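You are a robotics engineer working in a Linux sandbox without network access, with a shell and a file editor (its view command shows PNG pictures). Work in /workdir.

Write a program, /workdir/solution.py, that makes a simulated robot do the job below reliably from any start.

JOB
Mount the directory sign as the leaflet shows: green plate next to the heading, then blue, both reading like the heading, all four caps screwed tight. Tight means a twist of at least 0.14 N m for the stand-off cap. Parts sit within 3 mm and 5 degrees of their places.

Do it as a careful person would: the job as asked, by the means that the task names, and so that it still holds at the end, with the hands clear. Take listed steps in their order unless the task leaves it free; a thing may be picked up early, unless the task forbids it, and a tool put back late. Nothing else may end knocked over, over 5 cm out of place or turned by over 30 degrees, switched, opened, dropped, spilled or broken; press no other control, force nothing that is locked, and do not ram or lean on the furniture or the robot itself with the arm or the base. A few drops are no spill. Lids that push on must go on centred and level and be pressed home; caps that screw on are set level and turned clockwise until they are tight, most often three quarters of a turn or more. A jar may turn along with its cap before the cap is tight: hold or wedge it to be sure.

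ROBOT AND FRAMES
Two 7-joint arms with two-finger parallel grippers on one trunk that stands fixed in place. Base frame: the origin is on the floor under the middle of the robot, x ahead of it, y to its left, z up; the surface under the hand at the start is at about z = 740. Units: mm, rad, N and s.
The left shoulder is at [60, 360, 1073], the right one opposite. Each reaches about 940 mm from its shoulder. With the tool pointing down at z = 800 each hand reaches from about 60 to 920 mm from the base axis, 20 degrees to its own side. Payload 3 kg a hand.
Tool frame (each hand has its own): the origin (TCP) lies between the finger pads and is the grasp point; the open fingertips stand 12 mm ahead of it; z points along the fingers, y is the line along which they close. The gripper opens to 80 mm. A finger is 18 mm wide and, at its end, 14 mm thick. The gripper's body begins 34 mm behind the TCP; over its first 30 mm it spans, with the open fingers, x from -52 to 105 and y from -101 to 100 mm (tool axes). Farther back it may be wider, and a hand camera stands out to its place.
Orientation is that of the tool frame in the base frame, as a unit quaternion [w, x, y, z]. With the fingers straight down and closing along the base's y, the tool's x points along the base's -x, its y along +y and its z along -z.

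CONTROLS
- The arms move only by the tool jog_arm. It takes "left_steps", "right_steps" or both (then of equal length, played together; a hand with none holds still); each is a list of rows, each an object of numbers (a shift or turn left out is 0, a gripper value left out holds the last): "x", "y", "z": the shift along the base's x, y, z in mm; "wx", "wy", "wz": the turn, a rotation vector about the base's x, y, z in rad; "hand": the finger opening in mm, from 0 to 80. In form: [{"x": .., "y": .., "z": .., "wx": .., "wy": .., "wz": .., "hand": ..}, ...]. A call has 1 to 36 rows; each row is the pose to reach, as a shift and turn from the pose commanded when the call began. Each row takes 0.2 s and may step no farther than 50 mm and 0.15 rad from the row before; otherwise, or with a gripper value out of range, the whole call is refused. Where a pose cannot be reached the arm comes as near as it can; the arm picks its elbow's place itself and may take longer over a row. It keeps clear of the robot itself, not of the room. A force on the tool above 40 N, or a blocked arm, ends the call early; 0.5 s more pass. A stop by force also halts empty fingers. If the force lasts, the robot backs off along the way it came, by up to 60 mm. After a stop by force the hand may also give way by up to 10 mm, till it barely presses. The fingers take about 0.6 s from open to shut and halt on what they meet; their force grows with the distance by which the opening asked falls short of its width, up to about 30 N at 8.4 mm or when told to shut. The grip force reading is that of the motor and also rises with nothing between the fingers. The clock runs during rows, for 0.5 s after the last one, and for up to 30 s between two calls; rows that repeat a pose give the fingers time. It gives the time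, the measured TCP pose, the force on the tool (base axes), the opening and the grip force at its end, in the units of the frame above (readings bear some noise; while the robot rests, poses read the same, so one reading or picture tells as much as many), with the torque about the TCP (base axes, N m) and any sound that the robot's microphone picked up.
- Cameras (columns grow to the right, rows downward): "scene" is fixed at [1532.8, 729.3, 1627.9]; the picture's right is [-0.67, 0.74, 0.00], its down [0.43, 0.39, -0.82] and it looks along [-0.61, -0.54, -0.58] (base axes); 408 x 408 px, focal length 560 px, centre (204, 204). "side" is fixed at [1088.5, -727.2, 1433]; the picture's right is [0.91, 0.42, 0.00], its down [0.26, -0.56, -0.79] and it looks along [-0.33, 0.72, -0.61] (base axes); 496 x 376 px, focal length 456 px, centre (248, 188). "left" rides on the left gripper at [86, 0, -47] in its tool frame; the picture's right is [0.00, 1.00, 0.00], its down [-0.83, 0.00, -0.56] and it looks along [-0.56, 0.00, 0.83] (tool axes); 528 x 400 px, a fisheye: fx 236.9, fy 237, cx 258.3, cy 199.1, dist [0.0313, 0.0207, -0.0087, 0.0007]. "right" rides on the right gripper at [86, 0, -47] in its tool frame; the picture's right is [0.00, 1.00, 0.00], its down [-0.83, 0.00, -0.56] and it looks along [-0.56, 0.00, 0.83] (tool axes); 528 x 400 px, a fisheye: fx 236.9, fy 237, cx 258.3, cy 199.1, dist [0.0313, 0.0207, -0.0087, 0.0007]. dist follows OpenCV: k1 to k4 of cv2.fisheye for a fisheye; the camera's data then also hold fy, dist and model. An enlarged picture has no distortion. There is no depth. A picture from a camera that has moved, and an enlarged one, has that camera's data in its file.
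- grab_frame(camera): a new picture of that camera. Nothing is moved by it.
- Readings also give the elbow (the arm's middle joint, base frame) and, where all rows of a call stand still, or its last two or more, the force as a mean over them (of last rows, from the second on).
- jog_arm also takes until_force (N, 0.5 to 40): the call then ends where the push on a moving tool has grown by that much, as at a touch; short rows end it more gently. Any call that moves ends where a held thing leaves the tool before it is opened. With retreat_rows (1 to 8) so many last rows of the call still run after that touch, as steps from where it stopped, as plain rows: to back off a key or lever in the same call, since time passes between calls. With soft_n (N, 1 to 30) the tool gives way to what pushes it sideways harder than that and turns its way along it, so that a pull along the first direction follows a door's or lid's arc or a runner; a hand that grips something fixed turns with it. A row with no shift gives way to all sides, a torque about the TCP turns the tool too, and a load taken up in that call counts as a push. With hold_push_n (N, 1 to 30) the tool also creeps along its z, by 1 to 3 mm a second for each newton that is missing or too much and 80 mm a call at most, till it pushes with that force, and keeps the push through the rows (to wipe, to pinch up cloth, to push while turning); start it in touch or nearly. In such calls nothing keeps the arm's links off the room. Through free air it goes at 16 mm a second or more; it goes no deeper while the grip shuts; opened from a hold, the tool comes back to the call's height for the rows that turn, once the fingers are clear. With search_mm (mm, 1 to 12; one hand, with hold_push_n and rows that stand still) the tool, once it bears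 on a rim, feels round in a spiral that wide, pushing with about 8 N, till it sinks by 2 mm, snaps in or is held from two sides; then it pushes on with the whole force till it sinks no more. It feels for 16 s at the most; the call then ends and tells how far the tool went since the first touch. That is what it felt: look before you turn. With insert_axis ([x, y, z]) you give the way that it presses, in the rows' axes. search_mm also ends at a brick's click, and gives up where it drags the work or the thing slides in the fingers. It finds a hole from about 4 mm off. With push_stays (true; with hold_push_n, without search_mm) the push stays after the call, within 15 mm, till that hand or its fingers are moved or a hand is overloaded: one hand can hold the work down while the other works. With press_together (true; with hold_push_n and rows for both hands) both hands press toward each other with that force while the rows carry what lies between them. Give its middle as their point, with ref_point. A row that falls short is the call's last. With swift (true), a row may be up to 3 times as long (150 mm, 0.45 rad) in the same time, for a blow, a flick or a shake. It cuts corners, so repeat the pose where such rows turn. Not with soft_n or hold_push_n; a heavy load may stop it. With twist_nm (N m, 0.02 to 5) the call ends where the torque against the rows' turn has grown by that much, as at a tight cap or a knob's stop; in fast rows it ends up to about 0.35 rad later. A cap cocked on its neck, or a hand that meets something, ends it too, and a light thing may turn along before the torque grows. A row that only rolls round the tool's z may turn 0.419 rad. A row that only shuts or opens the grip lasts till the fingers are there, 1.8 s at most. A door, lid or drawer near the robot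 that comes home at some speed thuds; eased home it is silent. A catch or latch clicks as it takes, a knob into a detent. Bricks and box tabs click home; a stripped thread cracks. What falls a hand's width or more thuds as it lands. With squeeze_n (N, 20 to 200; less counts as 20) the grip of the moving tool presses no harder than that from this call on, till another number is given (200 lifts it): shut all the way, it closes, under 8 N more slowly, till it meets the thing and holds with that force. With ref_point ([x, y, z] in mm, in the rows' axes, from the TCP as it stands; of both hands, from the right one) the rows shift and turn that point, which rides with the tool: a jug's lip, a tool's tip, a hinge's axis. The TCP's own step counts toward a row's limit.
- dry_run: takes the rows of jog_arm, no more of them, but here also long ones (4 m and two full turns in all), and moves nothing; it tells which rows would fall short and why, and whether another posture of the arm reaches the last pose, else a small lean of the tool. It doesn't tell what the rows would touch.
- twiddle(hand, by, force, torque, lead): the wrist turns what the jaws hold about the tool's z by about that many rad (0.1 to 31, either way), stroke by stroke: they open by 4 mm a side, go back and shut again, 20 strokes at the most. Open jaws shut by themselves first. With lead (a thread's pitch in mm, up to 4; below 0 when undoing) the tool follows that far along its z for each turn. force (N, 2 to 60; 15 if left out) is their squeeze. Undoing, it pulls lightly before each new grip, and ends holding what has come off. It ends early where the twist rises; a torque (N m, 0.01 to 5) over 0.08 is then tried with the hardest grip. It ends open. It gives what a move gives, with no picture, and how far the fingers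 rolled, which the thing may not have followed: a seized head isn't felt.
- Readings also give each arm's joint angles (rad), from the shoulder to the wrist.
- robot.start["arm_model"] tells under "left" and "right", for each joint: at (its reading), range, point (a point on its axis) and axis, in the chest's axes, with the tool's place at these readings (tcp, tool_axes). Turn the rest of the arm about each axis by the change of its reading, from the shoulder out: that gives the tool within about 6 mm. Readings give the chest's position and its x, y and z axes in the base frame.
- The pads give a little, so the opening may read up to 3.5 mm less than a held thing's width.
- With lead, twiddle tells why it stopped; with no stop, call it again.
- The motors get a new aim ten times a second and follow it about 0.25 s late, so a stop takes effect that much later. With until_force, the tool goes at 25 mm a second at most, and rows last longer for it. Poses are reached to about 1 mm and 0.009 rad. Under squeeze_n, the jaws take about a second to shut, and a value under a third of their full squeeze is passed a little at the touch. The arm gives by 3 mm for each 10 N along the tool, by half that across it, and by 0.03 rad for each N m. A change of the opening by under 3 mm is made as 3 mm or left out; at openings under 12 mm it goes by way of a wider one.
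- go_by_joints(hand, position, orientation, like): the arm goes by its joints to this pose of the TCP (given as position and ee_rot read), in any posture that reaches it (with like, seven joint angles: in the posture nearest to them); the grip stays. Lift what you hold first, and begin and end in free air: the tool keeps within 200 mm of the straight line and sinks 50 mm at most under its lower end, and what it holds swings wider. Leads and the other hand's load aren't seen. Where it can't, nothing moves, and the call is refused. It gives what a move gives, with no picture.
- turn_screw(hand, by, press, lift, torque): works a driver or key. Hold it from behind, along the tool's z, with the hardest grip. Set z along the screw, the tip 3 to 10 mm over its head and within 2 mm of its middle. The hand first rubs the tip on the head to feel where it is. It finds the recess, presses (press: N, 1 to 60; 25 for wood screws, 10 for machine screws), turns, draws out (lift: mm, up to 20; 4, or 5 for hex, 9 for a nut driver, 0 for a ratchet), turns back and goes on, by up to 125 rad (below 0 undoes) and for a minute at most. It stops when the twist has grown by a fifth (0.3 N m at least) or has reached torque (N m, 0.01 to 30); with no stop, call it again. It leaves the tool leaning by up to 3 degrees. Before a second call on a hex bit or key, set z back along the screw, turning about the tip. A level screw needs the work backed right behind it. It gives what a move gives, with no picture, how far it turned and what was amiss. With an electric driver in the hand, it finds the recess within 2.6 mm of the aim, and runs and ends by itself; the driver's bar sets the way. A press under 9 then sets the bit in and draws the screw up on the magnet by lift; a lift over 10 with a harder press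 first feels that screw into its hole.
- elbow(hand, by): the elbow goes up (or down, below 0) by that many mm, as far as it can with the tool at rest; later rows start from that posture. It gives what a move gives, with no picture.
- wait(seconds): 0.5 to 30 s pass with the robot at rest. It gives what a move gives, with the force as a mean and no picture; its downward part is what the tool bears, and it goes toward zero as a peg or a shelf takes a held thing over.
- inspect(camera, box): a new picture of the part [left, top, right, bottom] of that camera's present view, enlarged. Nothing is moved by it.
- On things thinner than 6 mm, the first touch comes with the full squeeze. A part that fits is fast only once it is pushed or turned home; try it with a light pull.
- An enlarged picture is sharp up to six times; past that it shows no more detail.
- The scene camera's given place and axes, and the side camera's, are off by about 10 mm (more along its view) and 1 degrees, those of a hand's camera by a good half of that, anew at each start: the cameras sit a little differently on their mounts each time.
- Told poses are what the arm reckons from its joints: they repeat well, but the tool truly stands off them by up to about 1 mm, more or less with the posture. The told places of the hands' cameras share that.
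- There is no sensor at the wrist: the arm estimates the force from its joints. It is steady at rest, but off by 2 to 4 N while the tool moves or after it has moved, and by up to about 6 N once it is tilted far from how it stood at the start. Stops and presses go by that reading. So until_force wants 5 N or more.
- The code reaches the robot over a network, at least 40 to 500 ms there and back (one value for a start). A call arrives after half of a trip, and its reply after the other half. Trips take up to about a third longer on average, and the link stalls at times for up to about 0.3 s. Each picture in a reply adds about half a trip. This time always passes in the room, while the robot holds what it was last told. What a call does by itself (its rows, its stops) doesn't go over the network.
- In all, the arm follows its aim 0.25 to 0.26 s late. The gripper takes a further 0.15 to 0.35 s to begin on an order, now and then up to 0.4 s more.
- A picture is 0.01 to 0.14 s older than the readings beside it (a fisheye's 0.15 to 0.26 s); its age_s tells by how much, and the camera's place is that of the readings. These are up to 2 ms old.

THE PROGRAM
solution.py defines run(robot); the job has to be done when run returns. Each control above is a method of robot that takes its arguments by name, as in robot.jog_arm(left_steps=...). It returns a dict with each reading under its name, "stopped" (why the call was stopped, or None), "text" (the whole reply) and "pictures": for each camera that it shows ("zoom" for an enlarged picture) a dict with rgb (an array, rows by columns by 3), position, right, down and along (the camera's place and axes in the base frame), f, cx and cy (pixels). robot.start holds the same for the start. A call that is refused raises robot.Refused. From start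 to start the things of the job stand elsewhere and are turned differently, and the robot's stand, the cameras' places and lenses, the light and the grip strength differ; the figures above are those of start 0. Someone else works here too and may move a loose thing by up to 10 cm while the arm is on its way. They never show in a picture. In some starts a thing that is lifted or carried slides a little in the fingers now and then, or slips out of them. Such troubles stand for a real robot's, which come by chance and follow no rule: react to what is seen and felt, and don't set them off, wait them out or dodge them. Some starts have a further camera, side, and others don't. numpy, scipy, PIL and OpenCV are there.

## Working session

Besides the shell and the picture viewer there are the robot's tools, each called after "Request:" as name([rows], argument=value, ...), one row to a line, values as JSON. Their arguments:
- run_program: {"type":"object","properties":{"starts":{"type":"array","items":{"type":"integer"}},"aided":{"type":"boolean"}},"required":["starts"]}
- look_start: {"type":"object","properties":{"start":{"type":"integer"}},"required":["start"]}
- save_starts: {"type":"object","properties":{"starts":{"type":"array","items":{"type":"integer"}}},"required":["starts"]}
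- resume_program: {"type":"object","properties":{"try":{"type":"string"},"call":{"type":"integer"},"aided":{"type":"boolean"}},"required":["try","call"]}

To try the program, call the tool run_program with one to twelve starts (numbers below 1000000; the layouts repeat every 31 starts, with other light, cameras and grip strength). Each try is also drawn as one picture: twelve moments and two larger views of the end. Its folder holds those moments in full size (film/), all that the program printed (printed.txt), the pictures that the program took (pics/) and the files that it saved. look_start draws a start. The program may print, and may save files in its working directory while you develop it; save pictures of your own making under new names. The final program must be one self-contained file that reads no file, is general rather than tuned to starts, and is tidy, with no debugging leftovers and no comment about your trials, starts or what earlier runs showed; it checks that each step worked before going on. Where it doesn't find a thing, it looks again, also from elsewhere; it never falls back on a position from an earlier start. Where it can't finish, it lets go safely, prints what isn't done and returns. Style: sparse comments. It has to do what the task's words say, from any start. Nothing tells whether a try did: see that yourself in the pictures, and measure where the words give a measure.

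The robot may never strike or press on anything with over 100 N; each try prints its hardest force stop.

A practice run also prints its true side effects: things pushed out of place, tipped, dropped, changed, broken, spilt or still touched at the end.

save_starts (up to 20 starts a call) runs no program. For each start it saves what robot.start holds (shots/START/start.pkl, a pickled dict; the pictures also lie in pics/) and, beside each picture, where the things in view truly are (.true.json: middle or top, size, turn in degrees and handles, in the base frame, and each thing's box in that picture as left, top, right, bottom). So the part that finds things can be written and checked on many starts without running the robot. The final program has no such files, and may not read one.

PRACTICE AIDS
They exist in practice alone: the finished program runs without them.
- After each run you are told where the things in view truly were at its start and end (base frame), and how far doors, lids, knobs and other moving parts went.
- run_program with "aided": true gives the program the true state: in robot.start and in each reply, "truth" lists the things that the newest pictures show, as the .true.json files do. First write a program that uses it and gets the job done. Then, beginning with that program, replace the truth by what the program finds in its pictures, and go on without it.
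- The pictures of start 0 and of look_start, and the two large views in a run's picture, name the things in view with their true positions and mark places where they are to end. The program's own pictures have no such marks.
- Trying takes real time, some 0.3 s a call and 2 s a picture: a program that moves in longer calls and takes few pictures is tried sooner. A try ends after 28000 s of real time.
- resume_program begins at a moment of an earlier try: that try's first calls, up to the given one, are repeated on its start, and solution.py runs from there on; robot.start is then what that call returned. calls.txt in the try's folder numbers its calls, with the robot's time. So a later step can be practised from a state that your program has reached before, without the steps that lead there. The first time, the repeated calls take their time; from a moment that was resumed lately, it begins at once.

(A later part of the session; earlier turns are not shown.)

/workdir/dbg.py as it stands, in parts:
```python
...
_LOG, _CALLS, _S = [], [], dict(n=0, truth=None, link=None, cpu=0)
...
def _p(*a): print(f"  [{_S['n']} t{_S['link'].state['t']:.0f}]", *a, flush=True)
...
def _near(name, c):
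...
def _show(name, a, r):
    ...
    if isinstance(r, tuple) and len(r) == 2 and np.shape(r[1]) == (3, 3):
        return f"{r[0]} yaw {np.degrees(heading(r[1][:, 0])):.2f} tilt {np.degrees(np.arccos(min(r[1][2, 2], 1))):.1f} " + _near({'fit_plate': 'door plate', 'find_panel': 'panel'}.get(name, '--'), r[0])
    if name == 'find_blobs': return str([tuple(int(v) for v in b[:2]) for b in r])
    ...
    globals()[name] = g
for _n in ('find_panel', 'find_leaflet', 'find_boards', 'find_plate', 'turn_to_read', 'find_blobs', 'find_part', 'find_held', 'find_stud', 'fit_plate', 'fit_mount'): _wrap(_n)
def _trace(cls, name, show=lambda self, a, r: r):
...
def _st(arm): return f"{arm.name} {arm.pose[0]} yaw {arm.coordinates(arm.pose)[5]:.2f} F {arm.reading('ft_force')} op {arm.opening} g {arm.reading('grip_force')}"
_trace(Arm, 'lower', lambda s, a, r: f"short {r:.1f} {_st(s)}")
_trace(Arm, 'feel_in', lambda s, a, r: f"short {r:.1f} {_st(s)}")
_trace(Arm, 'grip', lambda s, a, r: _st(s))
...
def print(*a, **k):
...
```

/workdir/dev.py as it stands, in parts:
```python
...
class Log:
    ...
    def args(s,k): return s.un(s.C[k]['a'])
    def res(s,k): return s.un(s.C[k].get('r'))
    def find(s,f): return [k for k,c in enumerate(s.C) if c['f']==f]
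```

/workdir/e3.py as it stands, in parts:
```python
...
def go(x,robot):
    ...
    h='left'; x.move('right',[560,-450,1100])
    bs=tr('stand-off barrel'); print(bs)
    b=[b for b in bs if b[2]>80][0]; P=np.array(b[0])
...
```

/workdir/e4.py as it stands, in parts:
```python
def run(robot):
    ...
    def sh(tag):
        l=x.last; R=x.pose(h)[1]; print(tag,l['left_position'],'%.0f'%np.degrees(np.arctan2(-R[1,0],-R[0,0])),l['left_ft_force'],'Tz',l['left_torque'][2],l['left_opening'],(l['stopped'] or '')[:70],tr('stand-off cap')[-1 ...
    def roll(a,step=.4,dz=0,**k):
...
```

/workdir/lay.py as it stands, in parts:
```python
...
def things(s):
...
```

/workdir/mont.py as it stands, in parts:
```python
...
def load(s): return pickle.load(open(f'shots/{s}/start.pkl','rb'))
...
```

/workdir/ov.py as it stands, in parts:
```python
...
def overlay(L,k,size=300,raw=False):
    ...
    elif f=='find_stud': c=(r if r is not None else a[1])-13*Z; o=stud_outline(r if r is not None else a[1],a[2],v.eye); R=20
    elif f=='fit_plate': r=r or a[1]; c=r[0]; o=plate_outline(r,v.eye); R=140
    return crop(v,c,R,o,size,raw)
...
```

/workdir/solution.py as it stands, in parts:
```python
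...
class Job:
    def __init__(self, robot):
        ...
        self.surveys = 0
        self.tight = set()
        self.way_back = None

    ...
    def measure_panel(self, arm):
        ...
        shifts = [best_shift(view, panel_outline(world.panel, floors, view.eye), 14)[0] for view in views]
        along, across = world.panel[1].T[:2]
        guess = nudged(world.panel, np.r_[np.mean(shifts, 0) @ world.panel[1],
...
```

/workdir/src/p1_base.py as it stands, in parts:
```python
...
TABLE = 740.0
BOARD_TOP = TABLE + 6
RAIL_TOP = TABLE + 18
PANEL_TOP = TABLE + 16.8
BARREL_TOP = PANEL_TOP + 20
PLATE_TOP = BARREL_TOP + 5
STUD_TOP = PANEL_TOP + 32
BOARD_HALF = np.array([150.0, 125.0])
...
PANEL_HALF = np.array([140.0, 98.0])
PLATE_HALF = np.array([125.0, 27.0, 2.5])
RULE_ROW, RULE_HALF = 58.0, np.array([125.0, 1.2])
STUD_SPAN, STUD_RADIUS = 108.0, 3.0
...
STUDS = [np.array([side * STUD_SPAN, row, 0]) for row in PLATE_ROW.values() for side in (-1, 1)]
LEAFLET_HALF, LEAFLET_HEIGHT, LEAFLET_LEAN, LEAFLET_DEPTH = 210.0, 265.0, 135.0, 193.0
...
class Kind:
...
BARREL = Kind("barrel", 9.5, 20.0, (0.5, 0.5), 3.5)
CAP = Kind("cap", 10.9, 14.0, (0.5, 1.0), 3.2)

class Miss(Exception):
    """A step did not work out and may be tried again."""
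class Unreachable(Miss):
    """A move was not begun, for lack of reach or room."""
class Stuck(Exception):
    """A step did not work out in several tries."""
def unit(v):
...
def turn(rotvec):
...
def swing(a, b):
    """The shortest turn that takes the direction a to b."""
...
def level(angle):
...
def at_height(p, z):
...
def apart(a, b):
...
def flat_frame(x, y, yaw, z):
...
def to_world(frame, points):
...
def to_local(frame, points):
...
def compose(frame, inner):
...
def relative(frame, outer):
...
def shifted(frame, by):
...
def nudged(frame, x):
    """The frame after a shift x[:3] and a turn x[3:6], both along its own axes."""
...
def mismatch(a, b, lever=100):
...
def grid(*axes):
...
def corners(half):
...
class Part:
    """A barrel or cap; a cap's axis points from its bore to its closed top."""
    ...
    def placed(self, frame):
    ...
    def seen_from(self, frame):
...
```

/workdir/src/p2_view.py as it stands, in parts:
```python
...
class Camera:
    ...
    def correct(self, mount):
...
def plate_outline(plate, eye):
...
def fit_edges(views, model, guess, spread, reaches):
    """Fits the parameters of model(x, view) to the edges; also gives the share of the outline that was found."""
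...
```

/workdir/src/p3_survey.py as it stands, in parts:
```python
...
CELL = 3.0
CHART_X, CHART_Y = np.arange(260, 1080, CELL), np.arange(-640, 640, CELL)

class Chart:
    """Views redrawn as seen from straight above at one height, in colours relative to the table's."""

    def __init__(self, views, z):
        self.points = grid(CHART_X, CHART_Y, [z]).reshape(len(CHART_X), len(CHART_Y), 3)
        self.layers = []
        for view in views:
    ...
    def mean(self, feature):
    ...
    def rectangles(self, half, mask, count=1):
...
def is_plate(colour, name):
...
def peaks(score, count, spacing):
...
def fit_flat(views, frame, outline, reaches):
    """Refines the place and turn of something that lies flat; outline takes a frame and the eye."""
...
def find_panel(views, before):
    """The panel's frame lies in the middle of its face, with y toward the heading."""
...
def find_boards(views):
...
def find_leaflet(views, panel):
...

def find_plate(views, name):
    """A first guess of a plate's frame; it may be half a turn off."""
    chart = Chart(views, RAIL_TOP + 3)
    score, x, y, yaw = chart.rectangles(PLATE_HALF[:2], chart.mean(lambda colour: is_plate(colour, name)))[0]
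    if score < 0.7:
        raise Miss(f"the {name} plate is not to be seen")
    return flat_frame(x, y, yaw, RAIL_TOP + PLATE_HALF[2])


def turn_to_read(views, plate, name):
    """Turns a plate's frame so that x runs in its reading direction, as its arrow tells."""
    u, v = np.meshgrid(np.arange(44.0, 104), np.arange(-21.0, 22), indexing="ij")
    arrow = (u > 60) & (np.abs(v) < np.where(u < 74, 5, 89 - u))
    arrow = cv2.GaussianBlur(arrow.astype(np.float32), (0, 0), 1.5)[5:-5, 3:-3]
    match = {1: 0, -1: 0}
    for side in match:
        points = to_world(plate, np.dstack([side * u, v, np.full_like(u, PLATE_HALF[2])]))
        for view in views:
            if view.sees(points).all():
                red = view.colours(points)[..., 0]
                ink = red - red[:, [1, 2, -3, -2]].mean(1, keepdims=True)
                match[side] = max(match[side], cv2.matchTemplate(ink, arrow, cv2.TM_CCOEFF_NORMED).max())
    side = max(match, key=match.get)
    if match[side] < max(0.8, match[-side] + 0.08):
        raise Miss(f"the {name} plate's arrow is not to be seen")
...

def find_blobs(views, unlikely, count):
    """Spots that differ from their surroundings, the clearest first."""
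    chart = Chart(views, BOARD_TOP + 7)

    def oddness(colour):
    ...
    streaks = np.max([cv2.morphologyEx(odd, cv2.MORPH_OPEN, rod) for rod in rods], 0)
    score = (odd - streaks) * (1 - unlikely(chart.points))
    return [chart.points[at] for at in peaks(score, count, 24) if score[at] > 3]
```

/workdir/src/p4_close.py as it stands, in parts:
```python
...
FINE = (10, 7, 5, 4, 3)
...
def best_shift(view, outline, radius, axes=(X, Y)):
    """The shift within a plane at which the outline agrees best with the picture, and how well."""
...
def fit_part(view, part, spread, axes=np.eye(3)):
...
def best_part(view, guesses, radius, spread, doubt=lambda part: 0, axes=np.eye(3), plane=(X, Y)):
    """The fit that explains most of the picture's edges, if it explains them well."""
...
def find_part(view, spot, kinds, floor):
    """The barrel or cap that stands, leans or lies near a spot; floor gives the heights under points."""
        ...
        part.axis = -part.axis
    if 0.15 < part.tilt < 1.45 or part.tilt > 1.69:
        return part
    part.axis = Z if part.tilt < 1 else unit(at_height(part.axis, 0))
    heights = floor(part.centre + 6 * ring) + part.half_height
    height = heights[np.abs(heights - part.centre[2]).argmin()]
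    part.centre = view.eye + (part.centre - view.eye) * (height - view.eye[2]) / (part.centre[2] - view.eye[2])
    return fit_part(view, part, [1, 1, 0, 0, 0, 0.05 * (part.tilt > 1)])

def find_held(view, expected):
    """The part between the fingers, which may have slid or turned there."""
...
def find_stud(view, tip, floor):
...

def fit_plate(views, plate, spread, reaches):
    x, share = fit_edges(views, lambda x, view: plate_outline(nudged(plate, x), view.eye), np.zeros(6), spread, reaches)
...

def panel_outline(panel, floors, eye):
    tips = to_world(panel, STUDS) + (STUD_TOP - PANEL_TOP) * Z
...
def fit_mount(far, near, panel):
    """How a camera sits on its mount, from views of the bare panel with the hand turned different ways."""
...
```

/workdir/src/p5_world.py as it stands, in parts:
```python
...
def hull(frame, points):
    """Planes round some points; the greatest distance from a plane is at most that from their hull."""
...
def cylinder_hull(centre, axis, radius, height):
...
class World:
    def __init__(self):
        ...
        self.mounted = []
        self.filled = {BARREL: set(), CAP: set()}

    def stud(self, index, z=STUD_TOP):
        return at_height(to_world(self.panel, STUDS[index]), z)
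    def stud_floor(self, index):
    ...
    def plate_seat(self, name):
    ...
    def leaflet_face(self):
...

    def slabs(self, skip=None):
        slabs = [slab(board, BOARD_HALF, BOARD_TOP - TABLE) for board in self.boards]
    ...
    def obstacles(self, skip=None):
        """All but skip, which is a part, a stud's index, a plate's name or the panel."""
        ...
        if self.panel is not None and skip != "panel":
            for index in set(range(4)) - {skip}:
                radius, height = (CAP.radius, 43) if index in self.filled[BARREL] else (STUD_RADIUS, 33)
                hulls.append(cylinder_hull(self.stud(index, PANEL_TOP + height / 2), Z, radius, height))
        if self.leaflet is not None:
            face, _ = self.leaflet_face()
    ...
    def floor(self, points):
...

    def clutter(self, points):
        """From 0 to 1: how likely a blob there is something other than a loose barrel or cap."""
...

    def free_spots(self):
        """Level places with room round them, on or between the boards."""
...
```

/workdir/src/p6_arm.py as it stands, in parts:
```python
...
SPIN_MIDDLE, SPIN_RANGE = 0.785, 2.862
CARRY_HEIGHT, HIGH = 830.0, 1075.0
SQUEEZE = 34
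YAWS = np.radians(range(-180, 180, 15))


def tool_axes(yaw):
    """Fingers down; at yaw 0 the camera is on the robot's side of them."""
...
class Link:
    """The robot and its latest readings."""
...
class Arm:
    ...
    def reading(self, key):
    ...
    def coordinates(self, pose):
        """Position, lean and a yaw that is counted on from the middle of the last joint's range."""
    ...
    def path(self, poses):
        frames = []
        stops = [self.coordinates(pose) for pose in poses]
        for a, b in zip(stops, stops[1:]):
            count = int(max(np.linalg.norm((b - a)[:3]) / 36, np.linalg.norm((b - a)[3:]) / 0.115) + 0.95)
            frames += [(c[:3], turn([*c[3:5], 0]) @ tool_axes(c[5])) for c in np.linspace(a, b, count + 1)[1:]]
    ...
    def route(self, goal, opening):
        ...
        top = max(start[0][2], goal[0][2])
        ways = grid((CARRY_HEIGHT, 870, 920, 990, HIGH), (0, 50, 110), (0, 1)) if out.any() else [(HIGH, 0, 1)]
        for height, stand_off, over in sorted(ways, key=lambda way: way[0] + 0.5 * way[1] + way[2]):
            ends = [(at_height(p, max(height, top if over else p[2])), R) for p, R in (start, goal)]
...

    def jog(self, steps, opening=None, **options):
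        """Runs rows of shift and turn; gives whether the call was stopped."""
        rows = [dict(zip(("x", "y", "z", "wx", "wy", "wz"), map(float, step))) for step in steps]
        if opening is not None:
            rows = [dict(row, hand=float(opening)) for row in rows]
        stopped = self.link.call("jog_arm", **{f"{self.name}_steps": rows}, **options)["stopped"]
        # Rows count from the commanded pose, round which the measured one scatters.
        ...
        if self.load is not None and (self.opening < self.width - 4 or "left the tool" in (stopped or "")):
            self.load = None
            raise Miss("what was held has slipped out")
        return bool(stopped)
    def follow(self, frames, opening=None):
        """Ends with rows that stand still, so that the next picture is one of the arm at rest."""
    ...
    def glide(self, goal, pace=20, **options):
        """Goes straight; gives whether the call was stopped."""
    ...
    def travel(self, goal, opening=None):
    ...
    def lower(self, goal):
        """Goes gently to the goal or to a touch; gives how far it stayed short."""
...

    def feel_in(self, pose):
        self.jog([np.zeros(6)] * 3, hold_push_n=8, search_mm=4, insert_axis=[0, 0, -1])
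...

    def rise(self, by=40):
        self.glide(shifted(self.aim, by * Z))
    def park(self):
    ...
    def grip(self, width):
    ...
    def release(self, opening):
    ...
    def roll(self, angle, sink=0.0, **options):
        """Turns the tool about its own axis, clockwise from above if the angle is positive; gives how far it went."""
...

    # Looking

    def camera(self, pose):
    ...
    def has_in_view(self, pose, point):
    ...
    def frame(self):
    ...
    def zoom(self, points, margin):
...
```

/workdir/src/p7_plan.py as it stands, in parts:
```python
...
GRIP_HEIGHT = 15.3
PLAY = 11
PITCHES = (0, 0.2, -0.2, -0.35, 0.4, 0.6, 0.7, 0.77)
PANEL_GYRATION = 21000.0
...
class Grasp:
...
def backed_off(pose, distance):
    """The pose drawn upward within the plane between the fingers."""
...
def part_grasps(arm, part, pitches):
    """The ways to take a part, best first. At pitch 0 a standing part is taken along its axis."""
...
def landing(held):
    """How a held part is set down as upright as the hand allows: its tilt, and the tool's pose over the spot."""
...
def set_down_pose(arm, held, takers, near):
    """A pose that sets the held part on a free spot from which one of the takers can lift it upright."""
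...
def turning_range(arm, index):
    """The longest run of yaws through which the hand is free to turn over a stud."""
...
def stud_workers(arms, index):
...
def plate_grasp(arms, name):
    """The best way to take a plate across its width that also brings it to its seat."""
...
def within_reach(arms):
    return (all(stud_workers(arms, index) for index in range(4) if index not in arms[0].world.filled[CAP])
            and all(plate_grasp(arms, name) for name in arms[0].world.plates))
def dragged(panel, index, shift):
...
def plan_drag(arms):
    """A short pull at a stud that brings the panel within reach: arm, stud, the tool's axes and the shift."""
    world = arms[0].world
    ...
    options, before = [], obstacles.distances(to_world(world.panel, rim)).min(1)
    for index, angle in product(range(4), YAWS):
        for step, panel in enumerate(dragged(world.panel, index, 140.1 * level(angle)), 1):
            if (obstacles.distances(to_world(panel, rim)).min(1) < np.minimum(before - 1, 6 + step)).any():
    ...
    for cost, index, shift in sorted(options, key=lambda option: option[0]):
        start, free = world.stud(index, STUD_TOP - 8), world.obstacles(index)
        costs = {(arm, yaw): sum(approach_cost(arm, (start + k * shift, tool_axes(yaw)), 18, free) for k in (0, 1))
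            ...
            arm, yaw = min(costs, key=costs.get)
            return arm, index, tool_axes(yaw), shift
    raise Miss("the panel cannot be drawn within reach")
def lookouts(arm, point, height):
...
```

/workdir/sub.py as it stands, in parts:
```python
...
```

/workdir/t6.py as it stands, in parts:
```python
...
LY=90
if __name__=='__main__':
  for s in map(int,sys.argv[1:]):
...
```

```bash
cd /workdir && cp -r src src_015 && python3 - <<'E'
from sub import *
sub('p1','CAP = Kind("cap", 10.9, 14.0, (0.5, 1.0), 3.2)','CAP = Kind("cap", 10.85, 14.0, (0.5, 1.05), 3.2)')
# ---- charts at uneven heights, blobs
sub('p3','''at one height, in colours relative to the table's."""

    def __init__(self, views, z):
        self.points = grid(CHART_X, CHART_Y, [z]).reshape(len(CHART_X), len(CHART_Y), 3)
''','''at a height, in colours relative to the table's."""

    def __init__(self, views, z):
        self.points = CHART + np.multiply.outer(z, Z)
''')
sub('p3','CHART_X, CHART_Y = np.arange(260, 1080, CELL), np.arange(-640, 640, CELL)','CHART = np.stack(np.broadcast_arrays(*np.ix_(np.arange(260, 1080, CELL), np.arange(-640, 640, CELL)), 0), -1)')
sub('p3','''def find_blobs(views, unlikely, count):
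    """Spots that differ from their surroundings, the clearest first."""
    chart = Chart(views, BOARD_TOP + 7)
''','''def find_blobs(views, floor, likelihood):
    """Spots that differ from their surroundings, the clearest and likeliest first."""
    chart = Chart(views, cv2.blur(floor(CHART), (5, 5)) + 8)
''')
sub('p3','''(1 - unlikely(chart.points))
    return [chart.points[at] for at in peaks(score, count, 24) if score[at] > 3]
''','''likelihood(chart.points)
    return [chart.points[at] for at in peaks(score, 40, 20) if score[at] > 2]


''')
cut('p3','def find_plate(views, name):','def turn_to_read','''def find_plate(views, name):
    """A plate's frame, on the rack or wherever it has fallen; it may be half a turn off."""
    best = 0.55, None
    for z in RAIL_TOP + 3, TABLE + 5, BARREL_TOP, STUD_TOP + 3:
        chart = Chart(views, z)
        score, x, y, yaw = chart.rectangles(PLATE_HALF[:2], chart.mean(lambda colour: is_plate(colour, name)))[0]
        plate = flat_frame(x, y, yaw, z)
        for spread, reaches in ([4, 4, 8, 0, 0.1, 0.03], (8, 6, 4)), ([3, 3, 4, 0.15, 0.05, 0.02], (6, 4, 3, 2)):
            plate, share = fit_plate(views, plate, spread, reaches)
        if score > 0.6 and share > best[0]:
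            best = share, plate
        if best[0] > 0.8:
            break
    if best[1] is None:
        raise Miss(f"the {name} plate is not to be seen")
    return best[1]


def fit_plate(views, plate, spread, reaches):
    x, share = fit_edges(views, lambda x, view: plate_outline(nudged(plate, x), view.eye), np.zeros(6), spread, reaches)
    return nudged(plate, x), share


''')
cut('p4','def fit_plate(','def panel_outline','''def measure_plate(view, plate, spread, reaches):
    plate, share = fit_plate([view], plate, spread, reaches)
    if share < 0.55:
        raise Miss("the plate is not where it should be")
    return plate


''')
cut('p4','    if 0.15 < part.tilt < 1.45','    heights = floor(','''    rest = np.rint(part.tilt / (np.pi / 2))
    if abs(part.tilt - rest * np.pi / 2) > 0.15:
        return part
    part.axis = unit(at_height(part.axis, 0)) if rest == 1 else (1 - rest) * Z
''')
sub('p4','0.05 * (part.tilt > 1)','0.05 * (rest == 1)')
# ---- world
sub('p5','''        self.filled = {BARREL: set(), CAP: set()}
''','''        self.filled = {BARREL: set(), CAP: set()}
        self.lost_at, self.empty_spots = None, []
''')
sub('p5','''    def slabs(self, skip=None):''','''    def sides(self):
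        """How far the work's own space reaches to the right and to the left."""
        edges = [to_world(board, corners(np.r_[BOARD_HALF, 0]))[:, 1] for board in self.boards]
        edges = np.concatenate([*edges, self.panel[0][1] + np.array([-390, 390])])
        return edges.min() - 190, edges.max() + 190

    def posts(self):
        """Each stud with what sits on it, as an upright cylinder: centre, radius and height."""
        sizes = [(CAP.radius, 43) if index in self.filled[BARREL] else (STUD_RADIUS, 33) for index in range(4)]
        return [(self.stud(index, PANEL_TOP + height / 2), radius, height) for index, (radius, height) in enumerate(sizes)]

    def slabs(self, skip=None):''')
cut('p5','''            for index in set(range(4)) - {skip}:''','        if self.leaflet is not None:','''            hulls += [cylinder_hull(centre, Z, radius, height)
                      for index, (centre, radius, height) in enumerate(self.posts()) if index != skip]
        if self.boards:
            hulls += [hull((0 * Z, np.eye(3)), grid((250, 1200), (y, 2 * y), (TABLE, TABLE + 270))) for y in self.sides()]
''')
cut('p5','    def clutter(self, points):','    def free_spots','''    def likelihood(self, points):
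        """How likely it is that a blob there is a loose barrel or cap."""
        def within(frame, half, margin):
            return np.all(np.abs(to_local(frame, points)[..., :2]) < half[:2] + margin, -1)

        def near(spot, radius):
            return apart(points.T, spot).T < radius

        middle = np.mean([board[0] for board in self.boards] + [self.panel[0]], 0)
        right, left = self.sides()
        doubt = [(points[..., 1] < right + 30) | (points[..., 1] > left - 30),
                 within(shifted(self.leaflet, -200 * self.leaflet[1][:, 0]), np.array([200, LEAFLET_HALF]), 4),
                 0.7 * ~within((middle, np.eye(3)), np.array([360, 480]), 0), 0.6 * within(self.panel, PANEL_HALF, 0),
                 0.85 * within(compose(self.panel, flat_frame(0, 76, 0, 0)), np.array([75, 14]), 0)]
        doubt += [0.9 * within(frame, PLATE_HALF, 8) for frame in self.plates.values()]
        doubt += [0.8 * within(self.plate_seat(name), PLATE_HALF, 0) for name in self.mounted]
        doubt += [0.8 * within(self.rack, BOARD_HALF, 6)] if self.rack is not None else []
        doubt += [near(self.stud(index), 9) for index in range(4)]
        doubt += [0.55 * near(corner, 17) for frame, half in self.slabs()
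                  for corner in to_world(frame, corners(half * [1, 1, 0] - [4, 4, 0]))[::2]]
        likelihood = 1 - np.max(doubt, 0)
        for spot in self.empty_spots:
            likelihood *= 1 - 0.6 * near(spot, 14)
        if self.lost_at is not None:
            likelihood *= 1 + 3 * np.exp(-(apart(points.T, self.lost_at).T / 110) ** 2)
        return likelihood

''')
# ---- arm
sub('p6','CARRY_HEIGHT, HIGH = 830.0, 1075.0','HIGH = 1075.0\nWAY_HEIGHTS = (805, 830, 870, 920, 990, HIGH)')
sub('p6','''        stops = [self.coordinates(pose) for pose in poses]
''','''        stops = [self.coordinates(pose) for pose in poses]
        pace = 33 if self.load is None else 20
''')
sub('p6','(b - a)[:3]) / 36,','(b - a)[:3]) / pace,')
sub('p6','''        ways = grid((CARRY_HEIGHT, 870, 920, 990, HIGH), (0, 50, 110), (0, 1)) if out.any() else [(HIGH, 0, 1)]
''','''        ways = grid(WAY_HEIGHTS[self.load is None:], (0, 50, 110), (0, 1)) if out.any() else [(HIGH, 0, 1)]
''')
sub('p6','''            self.load = None
            raise Miss("what was held''','''            self.load, self.world.lost_at = None, self.pose[0]
            raise Miss("what was held''')
cut('p6','    def feel_in(self, pose):','    def rise(','')
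sub('p6','''        if opening is not None:
            rows = [dict(row, hand=float(opening)) for row in rows]
''','''        if opening is not None:
            rows[closed_rows:] = [dict(row, hand=float(opening)) for row in rows[closed_rows:]]
''')
sub('p6','def jog(self, steps, opening=None, **options):','def jog(self, steps, opening=None, closed_rows=0, **options):')
sub('p6','''    # Looking
''','''    def overrun(self):
        """Turns clockwise on what is gripped and lets go on the move; gives the mean twist that the fingers met."""
        def twist_after(angle):
            self.roll(angle)
            return -self.reading("torque") @ self.pose[1][:, 2]

        gripping = [twist_after(0.075) for _ in range(7)]
        self.jog(np.outer(np.linspace(0.075, 0.7, 9), np.r_[0 * Z, self.pose[1][:, 2]]), self.width + PLAY, 4)
        self.roll(-0.6)
        return np.mean(gripping) - np.mean([twist_after(-0.075) for _ in range(7)])

    # Looking
''')
sub('p6','SQUEEZE = 34\n','SQUEEZE = 34\nPLAY = 11\n')
sub('p7','PLAY = 11\n','')
sub('p7','    along, across = world' if False else '''    for index, angle in product(range(4), YAWS):
''','''    for index, angle in product(set(range(4)) - world.filled[CAP], YAWS):
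''')
sub('p7','start, free = world.stud(index, STUD_TOP - 8), world.obstacles(index)','start, free = world.stud(index, max(STUD_TOP - 8, world.stud_floor(index) + 14)), world.obstacles(index)')
sub('p7','return arm, index, tool_axes(yaw), shift','return arm, index, (start, tool_axes(yaw)), shift')
sub('p7',"arm, stud, the tool's axes and the shift","arm, stud, the tool's pose and the shift")
sub('p7','for index in range(4) if index not in arms[0].world.filled[CAP])','for index in range(4) if index not in arms[0].world.tight)')
sub('p5','''        self.lost_at, self.empty''','''        self.tight = set()
        self.lost_at, self.empty''')
E
cat > src/p8_job.py <<'E'
# ---------------------------------------------------------------- the job

TRIES = 9
PITCH = 1.0
CAP_SET = STUD_TOP - 4
SURVEY_STOPS = [(480, 200), (610, 200), (740, 200)]
NUDGES = [(0, 0), (1.2, 0), (-1.2, 0), (0, 0), (0, 1.1), (0, -1.1), (2.3, 0), (-2.3, 0)]


class Job:
    def __init__(self, robot):
        self.world = World()
        link = Link(robot)
        self.arms = [Arm(link, self.world, name) for name in ("left", "right")]
        self.active = self.arms[0]
        self.surveys, self.overview = 0, []
        self.way_back = None

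    def move(self, arm, pose, opening=None):
        for other in self.arms:
            if other is not arm:
                other.park()
        self.active = arm
        arm.travel(pose, opening)

    def by_nearness(self, point):
        return sorted(self.arms, key=lambda arm: apart(point, arm.shoulder) - 120 * (arm is self.active))

    def go_and_see(self, point, height, arms=None):
        """Brings a camera to see a point from about that height of the hand, unless one does already."""
        arm = self.active
        if (arm in (arms or self.arms) and arm.has_in_view(arm.pose, point) and arm.pose[0][2] > point[2] + 25
                and np.linalg.norm(arm.camera(arm.pose).eye - point) < 1.3 * (height + 50 - point[2]) + 20):
            return arm
        for extra, arm in product((0, 60, 150), arms or self.by_nearness(point)):
            found = lookouts(arm, point, height + extra)
            if found:
                self.move(arm, min(found, key=lambda option: option[0])[1])
                return arm
        raise Unreachable("no camera can be brought to look there")

    # Finding

    def survey(self):
        """Looks the table over, from other standpoints each time, and finds the large things."""
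        world, overview = self.world, {}
        aside = 35 * level(2.4 * self.surveys) * (self.surveys > 0)
        self.surveys += 1
        for arm in sorted(self.arms, key=lambda arm: arm is not self.active):
            overview[arm] = []
            for x, y in SURVEY_STOPS:
                self.move(arm, (np.array([x, arm.side * y, HIGH]) + aside, tool_axes(0)), 80)
                overview[arm].append(arm.frame())
        views = self.overview = sum(overview.values(), [])
        world.panel = find_panel(views, world.panel)
        world.leaflet = find_leaflet(views, world.panel)
        if not all(arm.calibrated for arm in self.arms):
            for arm in reversed(overview):
                self.calibrate(arm, overview[arm])
            world.leaflet, world.leaflet_margin = find_leaflet(views, world.panel), 6
        world.boards = find_boards(views)

    def calibrate(self, arm, overview):
        world, near = self.world, []
        options = [(lookouts(arm, world.stud(index), STUD_TOP + 40), index) for index in range(4)]
        found, index = max(options, key=lambda o: len(o[0]) - 0.03 * apart(world.stud(o[1]), arm.shoulder))
        if not found:
            raise Miss(f"the {arm.name} camera cannot be brought near the panel")
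        for _, pose in found[len(found) // 6], found[len(found) // 2], found[-1 - len(found) // 6]:
            self.move(arm, pose)
            near += [arm.frame(), arm.zoom(world.stud(index, STUD_TOP - 15), 35)]
        arm.mount, world.panel = fit_mount(overview, near, world.panel)
        arm.calibrated = True
        for view in overview:
            view.correct(arm.mount)

    def find_plates(self):
        world, views = self.world, self.overview
        world.plates = {name: turn_to_read(views, find_plate(views, name), name)
                        for name in PLATE_ROW if name not in world.mounted}
        if world.boards and world.plates and world.rack is None:
            world.rack = min(world.boards, key=lambda board: apart(board[0], world.plates["blue"][0]))

    def find_parts(self):
        """Keeps the barrels and caps that are still in their places and looks for the others."""
        world = self.world
        for view in self.overview:
            view.blockers = [world.leaflet_face()] + [((centre, np.eye(3)), np.array([radius, radius, height / 2]))
                                                      for centre, radius, height in world.posts()]
        blobs = find_blobs(self.overview, world.floor, world.likelihood)
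        world.parts = [part for part in world.parts if any(apart(part.centre, spot) < 9 for spot in blobs)]
        wanted = 8 - sum(map(len, world.filled.values()))
        del blobs[wanted + 14:]
        while blobs and len(world.parts) < wanted:
            likely = range(min(wanted - len(world.parts), len(blobs)))
            spot = blobs.pop(min(likely, key=lambda i: apart(blobs[i], self.active.pose[0])))
            if all(apart(spot, part.centre) > 14 for part in world.parts):
                with suppress(Unreachable):
                    self.identify(spot, (BARREL, CAP))

    def identify(self, spot, kinds):
        world = self.world
        part = find_part(self.go_and_see(spot, 930).zoom(spot, 28), spot, kinds, world.floor)
        taken = [other.centre for other in world.parts] + [world.stud(index) for index in range(4)]
        if part and all(apart(part.centre, place) > 9 for place in taken):
            world.parts.append(part)
        else:
            world.empty_spots.append(spot)

    def measure_panel(self, arm):
        """Measures the panel at both ends."""
        world, views = self.world, []
        for side in (-1, 1):
            ends = to_world(world.panel, [[side * STUD_SPAN, row, 15] for row in (RULE_ROW, PLATE_ROW["blue"])])
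            views.append(self.go_and_see(ends.mean(0), 890, [arm]).zoom(ends, 25))
            views[-1].blockers = [(world.plate_seat(name), PLATE_HALF - 0.2) for name in world.mounted]
        floors = [world.stud_floor(index) for index in range(4)]
        shifts = [best_shift(view, panel_outline(world.panel, floors, view.eye), 14)[0] for view in views]
        twist = (shifts[1] - shifts[0]) @ world.panel[1][:, 1] / (2 * STUD_SPAN)
        guess = nudged(world.panel, np.r_[np.mean(shifts, 0) @ world.panel[1], twist * Z])
        panel, share = fit_flat(views, guess, lambda frame, eye: panel_outline(frame, floors, eye), FINE)
        if share < 0.5:
            raise Miss("the panel is not where it was")
        world.panel = panel

    def sees_on_stud(self, kind, index):
        """Whether a barrel or cap sits level on that stud. This is noted, and the panel's place corrected by it."""
        world = self.world
        centre = world.stud(index, (PANEL_TOP if kind is BARREL else PLATE_TOP + 1.5) + kind.height / 2)
        view = self.go_and_see(centre, 830).zoom(centre, 20)
        part = best_part(view, [Part(kind, centre, Z)], 9, [2, 2, 2, 0.1, 0.1, 0.1])
        if part is None or apart(part.centre, centre) > 8 or abs(part.centre[2] - centre[2]) > 4 or part.tilt > 0.15:
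            world.filled[kind].discard(index)
            return False
        world.filled[kind].add(index)
        world.panel = shifted(world.panel, at_height(fit_part(view, part, [1, 1, 1, 0, 0, 0]).centre - centre, 0))
        return True

    def sees_mounted(self, name):
        seat = self.world.plate_seat(name)
        view = self.go_and_see(seat[0], 930).zoom(to_world(seat, corners(PLATE_HALF)), 12)
        plate, share = fit_plate([view], seat, [2, 2, 3, 0.03, 0.03, 0.01], (10, 7, 5, 3, 2))
        ends = [[-STUD_SPAN, 0, 0], [STUD_SPAN, 0, 0]]
        return share > 0.55 and np.abs(to_world(plate, ends) - to_world(seat, ends)).max() < 3.5

    # Handling

    def close_on(self, grasp):
        arm = grasp.arm
        arm.glide(backed_off(grasp.pose, 24))
        if arm.lower(grasp.pose) > 2.5 and arm.lower(grasp.pose) > 2.5:
            raise Miss("the fingers met something on their way down")
        arm.grip(grasp.width)

    def pick(self, grasp, part):
        """Takes a part, unless from close by it is seen to stand otherwise than the grasp was made for."""
        arm, world = grasp.arm, self.world
        self.move(arm, backed_off(grasp.pose, 45), grasp.width + PLAY)
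        seen = find_part(arm.zoom(part.centre, 24), part.centre, [part.kind], world.floor)
        world.parts.remove(part)
        if seen is None:
            raise Miss(f"the {part.kind.name} is not where it was")
        spin = swing(part.axis, seen.axis * (np.sign(seen.axis @ part.axis) if part.kind is BARREL else 1))
        if np.linalg.norm(spin) > 0.15 or np.linalg.norm(seen.centre - part.centre) > 5:
            world.parts.append(seen)
            return False
        grasp.pose = seen.centre + turn(spin) @ (grasp.pose[0] - part.centre), turn(spin) @ grasp.pose[1]
        self.close_on(grasp)
        arm.load = seen.seen_from(arm.pose)
        arm.rise(30)
        return True

    def look_in_hand(self, arm, *also):
        expected = arm.load.placed(arm.pose)
        view = arm.zoom([expected.centre, *also], 18)
        arm.load = find_held(view, expected).seen_from(arm.pose)
        return view

    def set_down(self, arm, takers):
        near = arm.pose[0]
        for _ in range(3):
            pose = set_down_pose(arm, arm.load, takers, near)
            if pose is None:
                raise Miss(f"there is no free spot for the {arm.load.kind.name}")
            self.move(arm, backed_off(pose, 35))
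            before, near = arm.load, pose[0]
            with suppress(Miss):
                self.look_in_hand(arm)
            if np.linalg.norm(arm.load.centre - before.centre) < 2 and abs(arm.load.axis @ before.axis) > 0.99:
                break
        arm.lower(shifted(pose, -3.5 * Z))
        part = arm.load.placed(arm.pose)
        arm.release(arm.width + PLAY)
        arm.glide(backed_off(arm.pose, 45))
        self.identify(part.centre, [part.kind])

    def shift_part(self, kind, takers):
        """Stands a part upright, or more nearly so, where one of the takers can lift it along its axis."""
        options = []
        for arm, part in product(self.arms, self.world.parts):
            for grasp in part_grasps(arm, part, PITCHES)[:60:1 if part.tilt > 0.8 else 6] if part.kind is kind else []:
                tilt, _ = landing(part.seen_from(grasp.pose))
                way = min(apart(part.centre, taker.shoulder) for taker in takers)
                options.append((grasp.cost + 60 * tilt + 0.02 * way, grasp, part))
        for _, grasp, part in sorted(options, key=lambda option: option[0])[:6]:
            if set_down_pose(grasp.arm, part.seen_from(grasp.pose), takers, part.centre) is not None:
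                if self.pick(grasp, part):
                    self.set_down(grasp.arm, takers)
                return
        raise Miss(f"no {kind.name} is found within reach")

    def fetch(self, kind, index):
        """Takes a part along its axis, with an arm that can work at the stud."""
        world = self.world
        takers = stud_workers(self.arms, index)
        if not takers:
            raise Miss("the stud is out of reach")
        for _ in range(8):
            options = [(grasp, part) for arm, part in product(takers, world.parts)
                       if part.kind is kind and part.tilt < 0.6 for grasp in part_grasps(arm, part, [0])[:1]]
            if not options:
                self.shift_part(kind, takers)
                continue
            grasp, part = min(options, key=lambda o: o[0].cost + 10 * (o[0].arm is not self.active)
                              + 0.01 * apart(o[1].centre, world.stud(index)))
            if self.pick(grasp, part):
                return grasp.arm
        raise Miss(f"no {kind.name} could be stood upright")

    def lower_into_place(self, arm, pose_for, look, depth):
        """Lowers the load over something of that depth; if it bears on top, looks again and tries beside it."""
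        for nudge in NUDGES:
            for _ in range(3):
                self.move(arm, pose_for(depth + 19))
                look()
                if mismatch(arm.pose, pose_for(depth + 19)) < 5:
                    break
            aside = arm.pose[1][:, :2] @ nudge * [1, 1, 0]
            arm.glide(shifted(pose_for(depth + 5), aside))
            arm.lower(shifted(pose_for(-2), aside))
            if arm.pose[0][2] - pose_for(0)[0][2] < 0.3 * depth:
                return
        raise Miss("what is held does not go down")

    def slip_over_stud(self, arm, index, yaws, seat):
        """Sets the held part on a stud, with its foot at the height seat and the hand at one of the yaws."""
        world, now = self.world, arm.coordinates(arm.pose)[5]
        upright = tool_axes(min(yaws, key=lambda yaw: abs(yaw - now)))

        def pose_for(height):
            axes = turn(swing(upright @ arm.load.axis, Z)) @ upright
            return world.stud(index, seat + height) - axes @ arm.load.foot, axes

        def look():
            tip = world.stud(index)
            view = self.look_in_hand(arm, tip - 10 * Z)
            world.panel = shifted(world.panel, find_stud(view, tip, world.stud_floor(index)) - tip)

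        if world.mounted:
            # A cap is carried along its plate, so that it cannot fall into the gaps beside it.
            end = np.sign(to_local(world.panel, arm.pose[0])[0]) * STUD_SPAN - STUDS[index][0]
            with suppress(Unreachable):
                self.move(arm, shifted(pose_for(STUD_TOP - seat + 19), end * world.panel[1][:, 0]))
        self.lower_into_place(arm, pose_for, look, STUD_TOP - seat)

    def lay_plate(self, arm, seat):
        def pose_for(height):
            return compose(shifted(seat, height * Z), relative(arm.load[1], (0 * Z, np.eye(3))))

        def look():
            name, held = arm.load
            plate = measure_plate(arm.frame(), compose(arm.pose, held), [4, 1, 2, 0.02, 0.1, 0.02], (20, 14, 9, 6, 4, 3))
            arm.load = name, relative(arm.pose, plate)

        self.lower_into_place(arm, pose_for, look, STUD_TOP - BARREL_TOP)
        arm.release(arm.width + 8)
        arm.rise(50)

    # The steps of the leaflet

    def draw_panel_near(self):
        world = self.world
        for _ in range(5):
            if within_reach(self.arms):
                return
            arm, index, pose, shift = plan_drag(self.arms)
            tip = world.stud(index)
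            self.move(arm, (tip + 35 * Z, pose[1]), 18)
            off = find_stud(arm.zoom(tip - 12 * Z, 22), tip, world.stud_floor(index)) - tip
            self.close_on(Grasp(arm, shifted(pose, off), 2 * STUD_RADIUS, 0))
            arm.glide(shifted(arm.pose, shift), pace=8)
            arm.release(18)
            arm.rise(40)
            world.panel = dragged(shifted(world.panel, off), index, shift)[-1]
            world.panel = find_panel([self.go_and_see(world.panel[0], 960).frame()], world.panel)
            self.measure_panel(self.active)
        raise Miss("the panel is out of reach")

    def mount_barrel(self, index):
        arm = self.fetch(BARREL, index)
        self.slip_over_stud(arm, index, turning_range(arm, index)[2:-2], PANEL_TOP)
        arm.release(arm.width + PLAY)
        arm.rise(50)

    def mount_plate(self, name):
        world = self.world
        grasp = plate_grasp(self.arms, name)
        if grasp is None:
            raise Miss(f"the {name} plate cannot be reached")
        arm = grasp.arm
        self.measure_panel(arm)
        self.move(arm, backed_off(grasp.pose, 80), grasp.width + 16)
        plate = measure_plate(arm.frame(), world.plates[name], [4, 4, 2, 0.05, 0.02, 0.03], (12, 8, 5, 3, 2))
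        grasp.pose = compose(plate, relative(world.plates[name], grasp.pose))
        self.close_on(grasp)
        del world.plates[name]
        self.way_back, arm.load = plate, (name, relative(arm.pose, plate))
        arm.rise(45)
        self.lay_plate(arm, world.plate_seat(name))

    def mount_cap(self, index):
        if index not in self.world.filled[CAP]:
            arm = self.fetch(CAP, index)
            self.slip_over_stud(arm, index, turning_range(arm, index)[5:], CAP_SET)
            centre, arm.load = arm.load.placed(arm.pose).centre, None
            hold = relative((centre, np.eye(3)), arm.pose)
            arm.follow([compose((centre, turn(-angle * Z)), hold) for angle in np.linspace(0.125, 1.25, 10)])
            arm.release(arm.width + PLAY)
            arm.rise(25)
        self.tighten(index)

    def tighten(self, index):
        """Screws a cap down stroke by stroke, until the hardest grip slips on it."""
        world = self.world
        ranges = {arm: turning_range(arm, index) for arm in self.arms}
        arm = max(ranges, key=lambda arm: len(ranges[arm]) + 6 * (arm is self.active and len(ranges[arm]) > 5))
        yaws, turned, stops = ranges[arm], 1.0, 0
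        if len(yaws) < 6:
            raise Miss("the cap is out of reach")
        self.move(arm, (world.stud(index, CAP_SET + GRIP_HEIGHT + 25), tool_axes(yaws[-1])), 2 * CAP.radius + PLAY)
        if not self.sees_on_stud(CAP, index):
            raise Miss("the cap is not on its stud")
        for _ in range(40):
            foot = max(CAP_SET - PITCH * turned / (2 * np.pi), PLATE_TOP)
            start = world.stud(index, foot + GRIP_HEIGHT), tool_axes(yaws[-1])
            if arm.pose[0][2] > start[0][2] + 5:
                arm.lower(start)
            arm.glide(start)
            arm.grip(2 * CAP.radius)
            # The twist reading is rough: only several early stops in a row tell that the cap may be home.
            if stops >= 3 or turned > 25:
                stops = 0
                if arm.overrun() > 0.07:
                    world.tight.add(index)
                    return arm.rise(25)
                continue
            sweep = yaws[-1] - yaws[0]
            stroke = arm.roll(sweep, PITCH * sweep / (2 * np.pi) * (foot > PLATE_TOP), twist_nm=0.2)
            turned, stops = turned + stroke, (stops + 1) * (stroke < 1)
            arm.release(2 * CAP.radius + PLAY)
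            arm.roll(-stroke)
        raise Miss("the cap does not get tight")

    # Trying and trying again

    def let_go(self):
        """Puts down what is held, opens the fingers and lifts them clear."""
        arm = self.active
        if arm.load is not None:
            try:
                arm.rise(max(STUD_TOP + 35 - arm.pose[0][2], 5))
                if isinstance(arm.load, Part):
                    return self.set_down(arm, self.arms)
                return self.lay_plate(arm, self.way_back)
            except Miss as miss:
                print(f"Trouble in putting down: {miss}.")
        arm.release(min(arm.opening + 12, 80))
        arm.glide(backed_off(arm.pose, max(STUD_TOP + 45 - arm.pose[0][2], 5)))

    def get_ready(self):
        self.find_plates()
        self.find_parts()
        self.draw_panel_near()

    def attempt(self, task, action, done):
        """Does a step and checks it. After a miss, everything is looked for anew."""
        for count in range(TRIES):
            try:
                if count:
                    self.let_go()
                if count or not self.surveys:
                    self.survey()
                    if count and done():
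                        return
                    self.get_ready()
                action()
                if done():
                    return
                raise Miss("it is not seen to be done")
            except Miss as miss:
                print(f"Trouble in {task}: {miss}.")
        raise Stuck(task)

    def run(self):
        world = self.world
        self.attempt("finding the things", lambda: None, lambda: len(world.parts) > 2 and within_reach(self.arms))
        supply = np.mean([part.centre for part in world.parts], 0)
        shoulder = min((arm.shoulder for arm in self.arms), key=lambda shoulder: apart(shoulder, supply))
        order = sorted(range(4), key=lambda index: -apart(world.stud(index), shoulder))
        for index in order:
            self.attempt("mounting a barrel", lambda: self.mount_barrel(index), lambda: self.sees_on_stud(BARREL, index))
        for name in PLATE_ROW:
            self.attempt(f"mounting the {name} plate", lambda: self.mount_plate(name), lambda: self.sees_mounted(name))
            world.plates.pop(name, None)
            world.mounted.append(name)
        for index in order:
            self.attempt("screwing on a cap", lambda: self.mount_cap(index),
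                         lambda: self.sees_on_stud(CAP, index) and index in world.tight)

    def unfinished(self):
        world = self.world
        counts = [(4 - len(world.filled[BARREL]), "barrels not mounted"), (4 - len(world.tight), "caps not tight")]
        return ([f"{count} {what}" for count, what in counts if count]
                + [f"the {name} plate not mounted" for name in PLATE_ROW if name not in world.mounted])


def run(robot):
    job = Job(robot)
    try:
        job.run()
    except Stuck as step:
        print(f"Gave up {step}.")
        with suppress(Miss):
            job.let_go()
    for arm in job.arms:
        with suppress(Miss):
            arm.park()
    print("Not done: " + ", ".join(job.unfinished()) + "." if job.unfinished() else "The sign is mounted.")
E
python3 - <<'E'
from sub import *
sub('dbg.py',"'find_stud', 'fit_plate',","'find_stud', 'measure_plate',")
sub('dbg.py',"{'fit_plate': 'door plate',","{'measure_plate': 'door plate', 'find_plate': 'door plate',")
sub('dbg.py','''_trace(Arm, 'feel_in', lambda s, a, r: f"short {r:.1f} {_st(s)}")''','''_trace(Arm, 'overrun', lambda s, a, r: f"{r:.3f} g {_S.get('g')} {_near('cap', s.pose[0])} {_near('panel', s.world.panel[0])}")
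def _rollshow(s, a, r): return f"{a[0]:.2f} -> {r:.2f} {_near('cap', s.pose[0])}"
_r0 = Arm.roll
def _roll(self, *a, **k):
    r = _r0(self, *a, **k)
    if k: _S['g'] = self.reading('grip_force'); _p('stroke', _rollshow(self, a, r))
    return r
Arm.roll = _roll''')
sub('ov.py',"f=='fit_plate'","f in('measure_plate','find_plate')")
sub('tr','fit_plate \\[[0-9]*,','stroke')
E
./mk d && python3 t18.py | grep cap | awk '{print}' | cut -c1-120 | head -12
```

```text
1867 solution.py
start8 102 cap exp [-0.09 -0.03  8.4 ] old [-2.09  0.7   9.75] new [-0.79  0.7   9.07] d [0.09 1.37] 0.80 0.4
start8 105 cap exp [0.06 0.45 8.1 ] old [-2.67 -0.96  9.71] new [-1.16 -1.11  8.93] d [-1.48 -0.62] 0.68 0.4
start8 108 cap exp [-0.18  0.48  8.4 ] old [-3.34  1.11  9.68] new [-2.07  1.17  9.03] d [1.08 0.78] 0.79 0.3
start8 111 cap exp [-0.13  0.15  8.3 ] old [-1.64 -0.2   9.63] new [-0.13 -0.38  8.84] d [-1.38 -0.83] 0.78 0.1
start1 100 cap exp [ 0.15 -0.13  7.9 ] old [-2.02  0.53 11.57] new [-0.54  0.49 10.64] d [-0.9 -1.3] 0.72 0.3
start1 102 cap exp [-2.02  0.53 11.57] old [-1.59  0.25 11.76] new [-0.06  0.19 10.79] d [-0.9  -1.35] 0.75 0.8
start1 113 cap exp [-0.11 -0.22  8.5 ] old [-1.77  0.27  9.79] new [-0.36  0.21  8.94] d [-1.28 -0.78] 0.84 0.3
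start1 116 cap exp [0.3  0.33 7.7 ] old [-1.96  1.44  8.95] new [-0.24  1.49  8.03] d [-1.81  0.01] 0.70 0.4
start1 125 cap exp [ 0.22 -0.58  8.3 ] old [-0.88  0.28  9.07] new [0.52 0.21 8.22] d [-1.44 -0.42] 0.73 0.3
start0 71 cap exp [-0.01  0.31  8.2 ] old [-1.55  0.79  8.81] new [-0.04  0.83  8.17] d [-1.35  0.85] 0.86 0.2
start0 74 cap exp [ 0.26 -0.32  8.3 ] old [-1.51  0.28  9.16] new [-0.18  0.35  8.37] d [-1.41 -0.08] 0.82 0.5
start0 77 cap exp [-0.35 -0.41  8.2 ] old [-1.72  0.8   8.51] new [-0.21  0.82  7.89] d [-1.59  0.02] 0.76 0.7Traceback (most recent call last):
  File "<stdin>", line 13, in <module>
  File "/workdir/sub.py", line 3, in sub
    p=glob.glob(f'/workdir/src/{p}*.py')[0] if len(p)==2 else p
      ~~~~~~~~~~~~~~~~~~~~~~~~~~~~~~~~~~^^^
IndexError: list index out of range
```

```bash
cd /workdir && python3 - <<'E'
from sub import *
sub('./tr','fit_plate \\[[0-9]*,','stroke')
E
cat > t19.py <<'E'
from dev import *
import sys,time
from multiprocessing import Pool
def one(run):
    L=Log(run); out=[]
    kb=L.find('find_blobs')
    for k in kb[:1]+kb[1:][-2:]:
        last=lambda f:max(j for j in L.find(f) if j<k and (f!='find_panel' or len(L.C[j]['a'][0])==6))
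        views=L.args(k)[0]; w=World(); w.panel=L.res(last('find_panel')); w.leaflet=L.res(last('find_leaflet')); w.boards=L.res(last('find_boards'))
        T={}
        for v in views:
            for t in L.V[v_id(L,v)]['truth'] or []: T[(t['name'],tuple(t['centre']))]=t
        T=list(T.values()); o=[run,k]
        for n in PLATE_ROW:
            t=[t for t in T if t['name']==n+' door plate'][0]
            if t['centre'][2]>775: w.mounted.append(n); continue
            t0=time.time(); p=w.plates[n]=turn_to_read(views,find_plate(views,n),n)
            o.append(f"{n[0]}{(p[0]-t['centre']).round(1)}t{np.degrees(np.arccos(p[1][2,2])):.1f} {time.time()-t0:.0f}s")
        if w.plates: w.rack=min(w.boards,key=lambda b:apart(b[0],w.plates['blue'][0]))
        loose=[]
        for t in T:
            if t['name'] in('stand-off barrel','stand-off cap'):
                on=[i for i in range(4) if apart(w.stud(i),t['centre'])<5]
                if on: w.filled[BARREL if 'barrel' in t['name'] else CAP].add(on[0])
                else: loose.append(t)
        for v in views: v.blockers=[w.leaflet_face()]+[((c,np.eye(3)),np.array([r,r,h/2])) for c,r,h in w.posts()]
        b=find_blobs(views,w.floor,w.likelihood)
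        o.append([next((f'{i}:{apart(s,t["centre"]):.0f}' for i,s in enumerate(b) if apart(s,t['centre'])<14),t['centre']) for t in loose]); o.append(len(b))
        out.append(' '.join(map(str,o)).replace("'",''))
    return '\n'.join(out)
def v_id(L,v): return next(i for i,l in enumerate(L.V) if np.allclose(l['tool'][0],v.tool[0]) and l['pic']['rgb'].shape[1::-1]==tuple(v.size) and np.allclose(cv2.GaussianBlur(l['pic']['rgb'].astype('f4'),(0,0),.8)[:9],v.smooth[:9]))
if __name__=='__main__':
    for r in Pool(4).imap(one,sys.argv[1:]): print(r,flush=True)
E
nproc; OMP_NUM_THREADS=1 python3 t19.py 015_start0 015_start1 015_start3 015_start8 2>&1 | tail -20
```

```text
2
015_start0 14 g[-1.3 -1.9  1. ]t5.2 7s b[-1.5 -2.2  1.1]t4.2 6s [4:5, 6:9, 5:5, 12:11, 0:5, 1:7, 15:5, 2:8] 40
015_start0 99 [[772.0, 222.0, 793.0]] 40
015_start0 104 [[772.0, 222.0, 793.0]] 40
015_start1 14 g[-0.1  1.2  1.6]t5.5 7s b[-0.3  1.   1.9]t4.9 6s [2:3, 10:10, 5:10, 4:7, 1:6, 0:5, 6:2, 3:6] 40
015_start1 108 [2:6, 0:5, 1:4] 40
015_start1 122 [0:5] 40
015_start3 14 g[-1.4 -1.1  1.3]t5.7 6s b[-1.2 -0.7  1. ]t5.1 6s [2:7, 7:8, 4:6, 3:7, 5:6, 0:9, 6:5, 1:7] 40
015_start3 104 g[-1.6 -0.8  1. ]t5.6 5s b[-1.3 -0.6  1.3]t5.1 2s [16:7, 2:8, 0:4, 3:5, 1:7] 40
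015_start3 133 g[-1.7 -1.3  1.6]t5.7 2s b[-1.2 -1.1  1.5]t5.3 3s [16:7, 2:6, 0:4, 3:5, 1:7] 40
015_start8 14 g[-0.3 -2.9  4.3]t5.8 5s b[-2.4 -4.3  4.9]t5.8 6s [8:2, 5:11, 3:3, 4:3, 6:4, 0:4, 2:4, 1:4] 40
015_start8 37 g[-0.1 -2.5  3.9]t5.5 4s b[-1.9 -3.8  4.9]t5.4 3s [5:11, 3:5, 4:7, 6:4, 0:4, 2:4, 1:4] 40
015_start8 64 g[-0.7 -3.2  4.3]t5.7 3s b[-2.9 -4.6  4.7]t5.8 2s [5:6, 3:3, 4:3, 6:7, 0:4, 2:4, 1:4] 40
```

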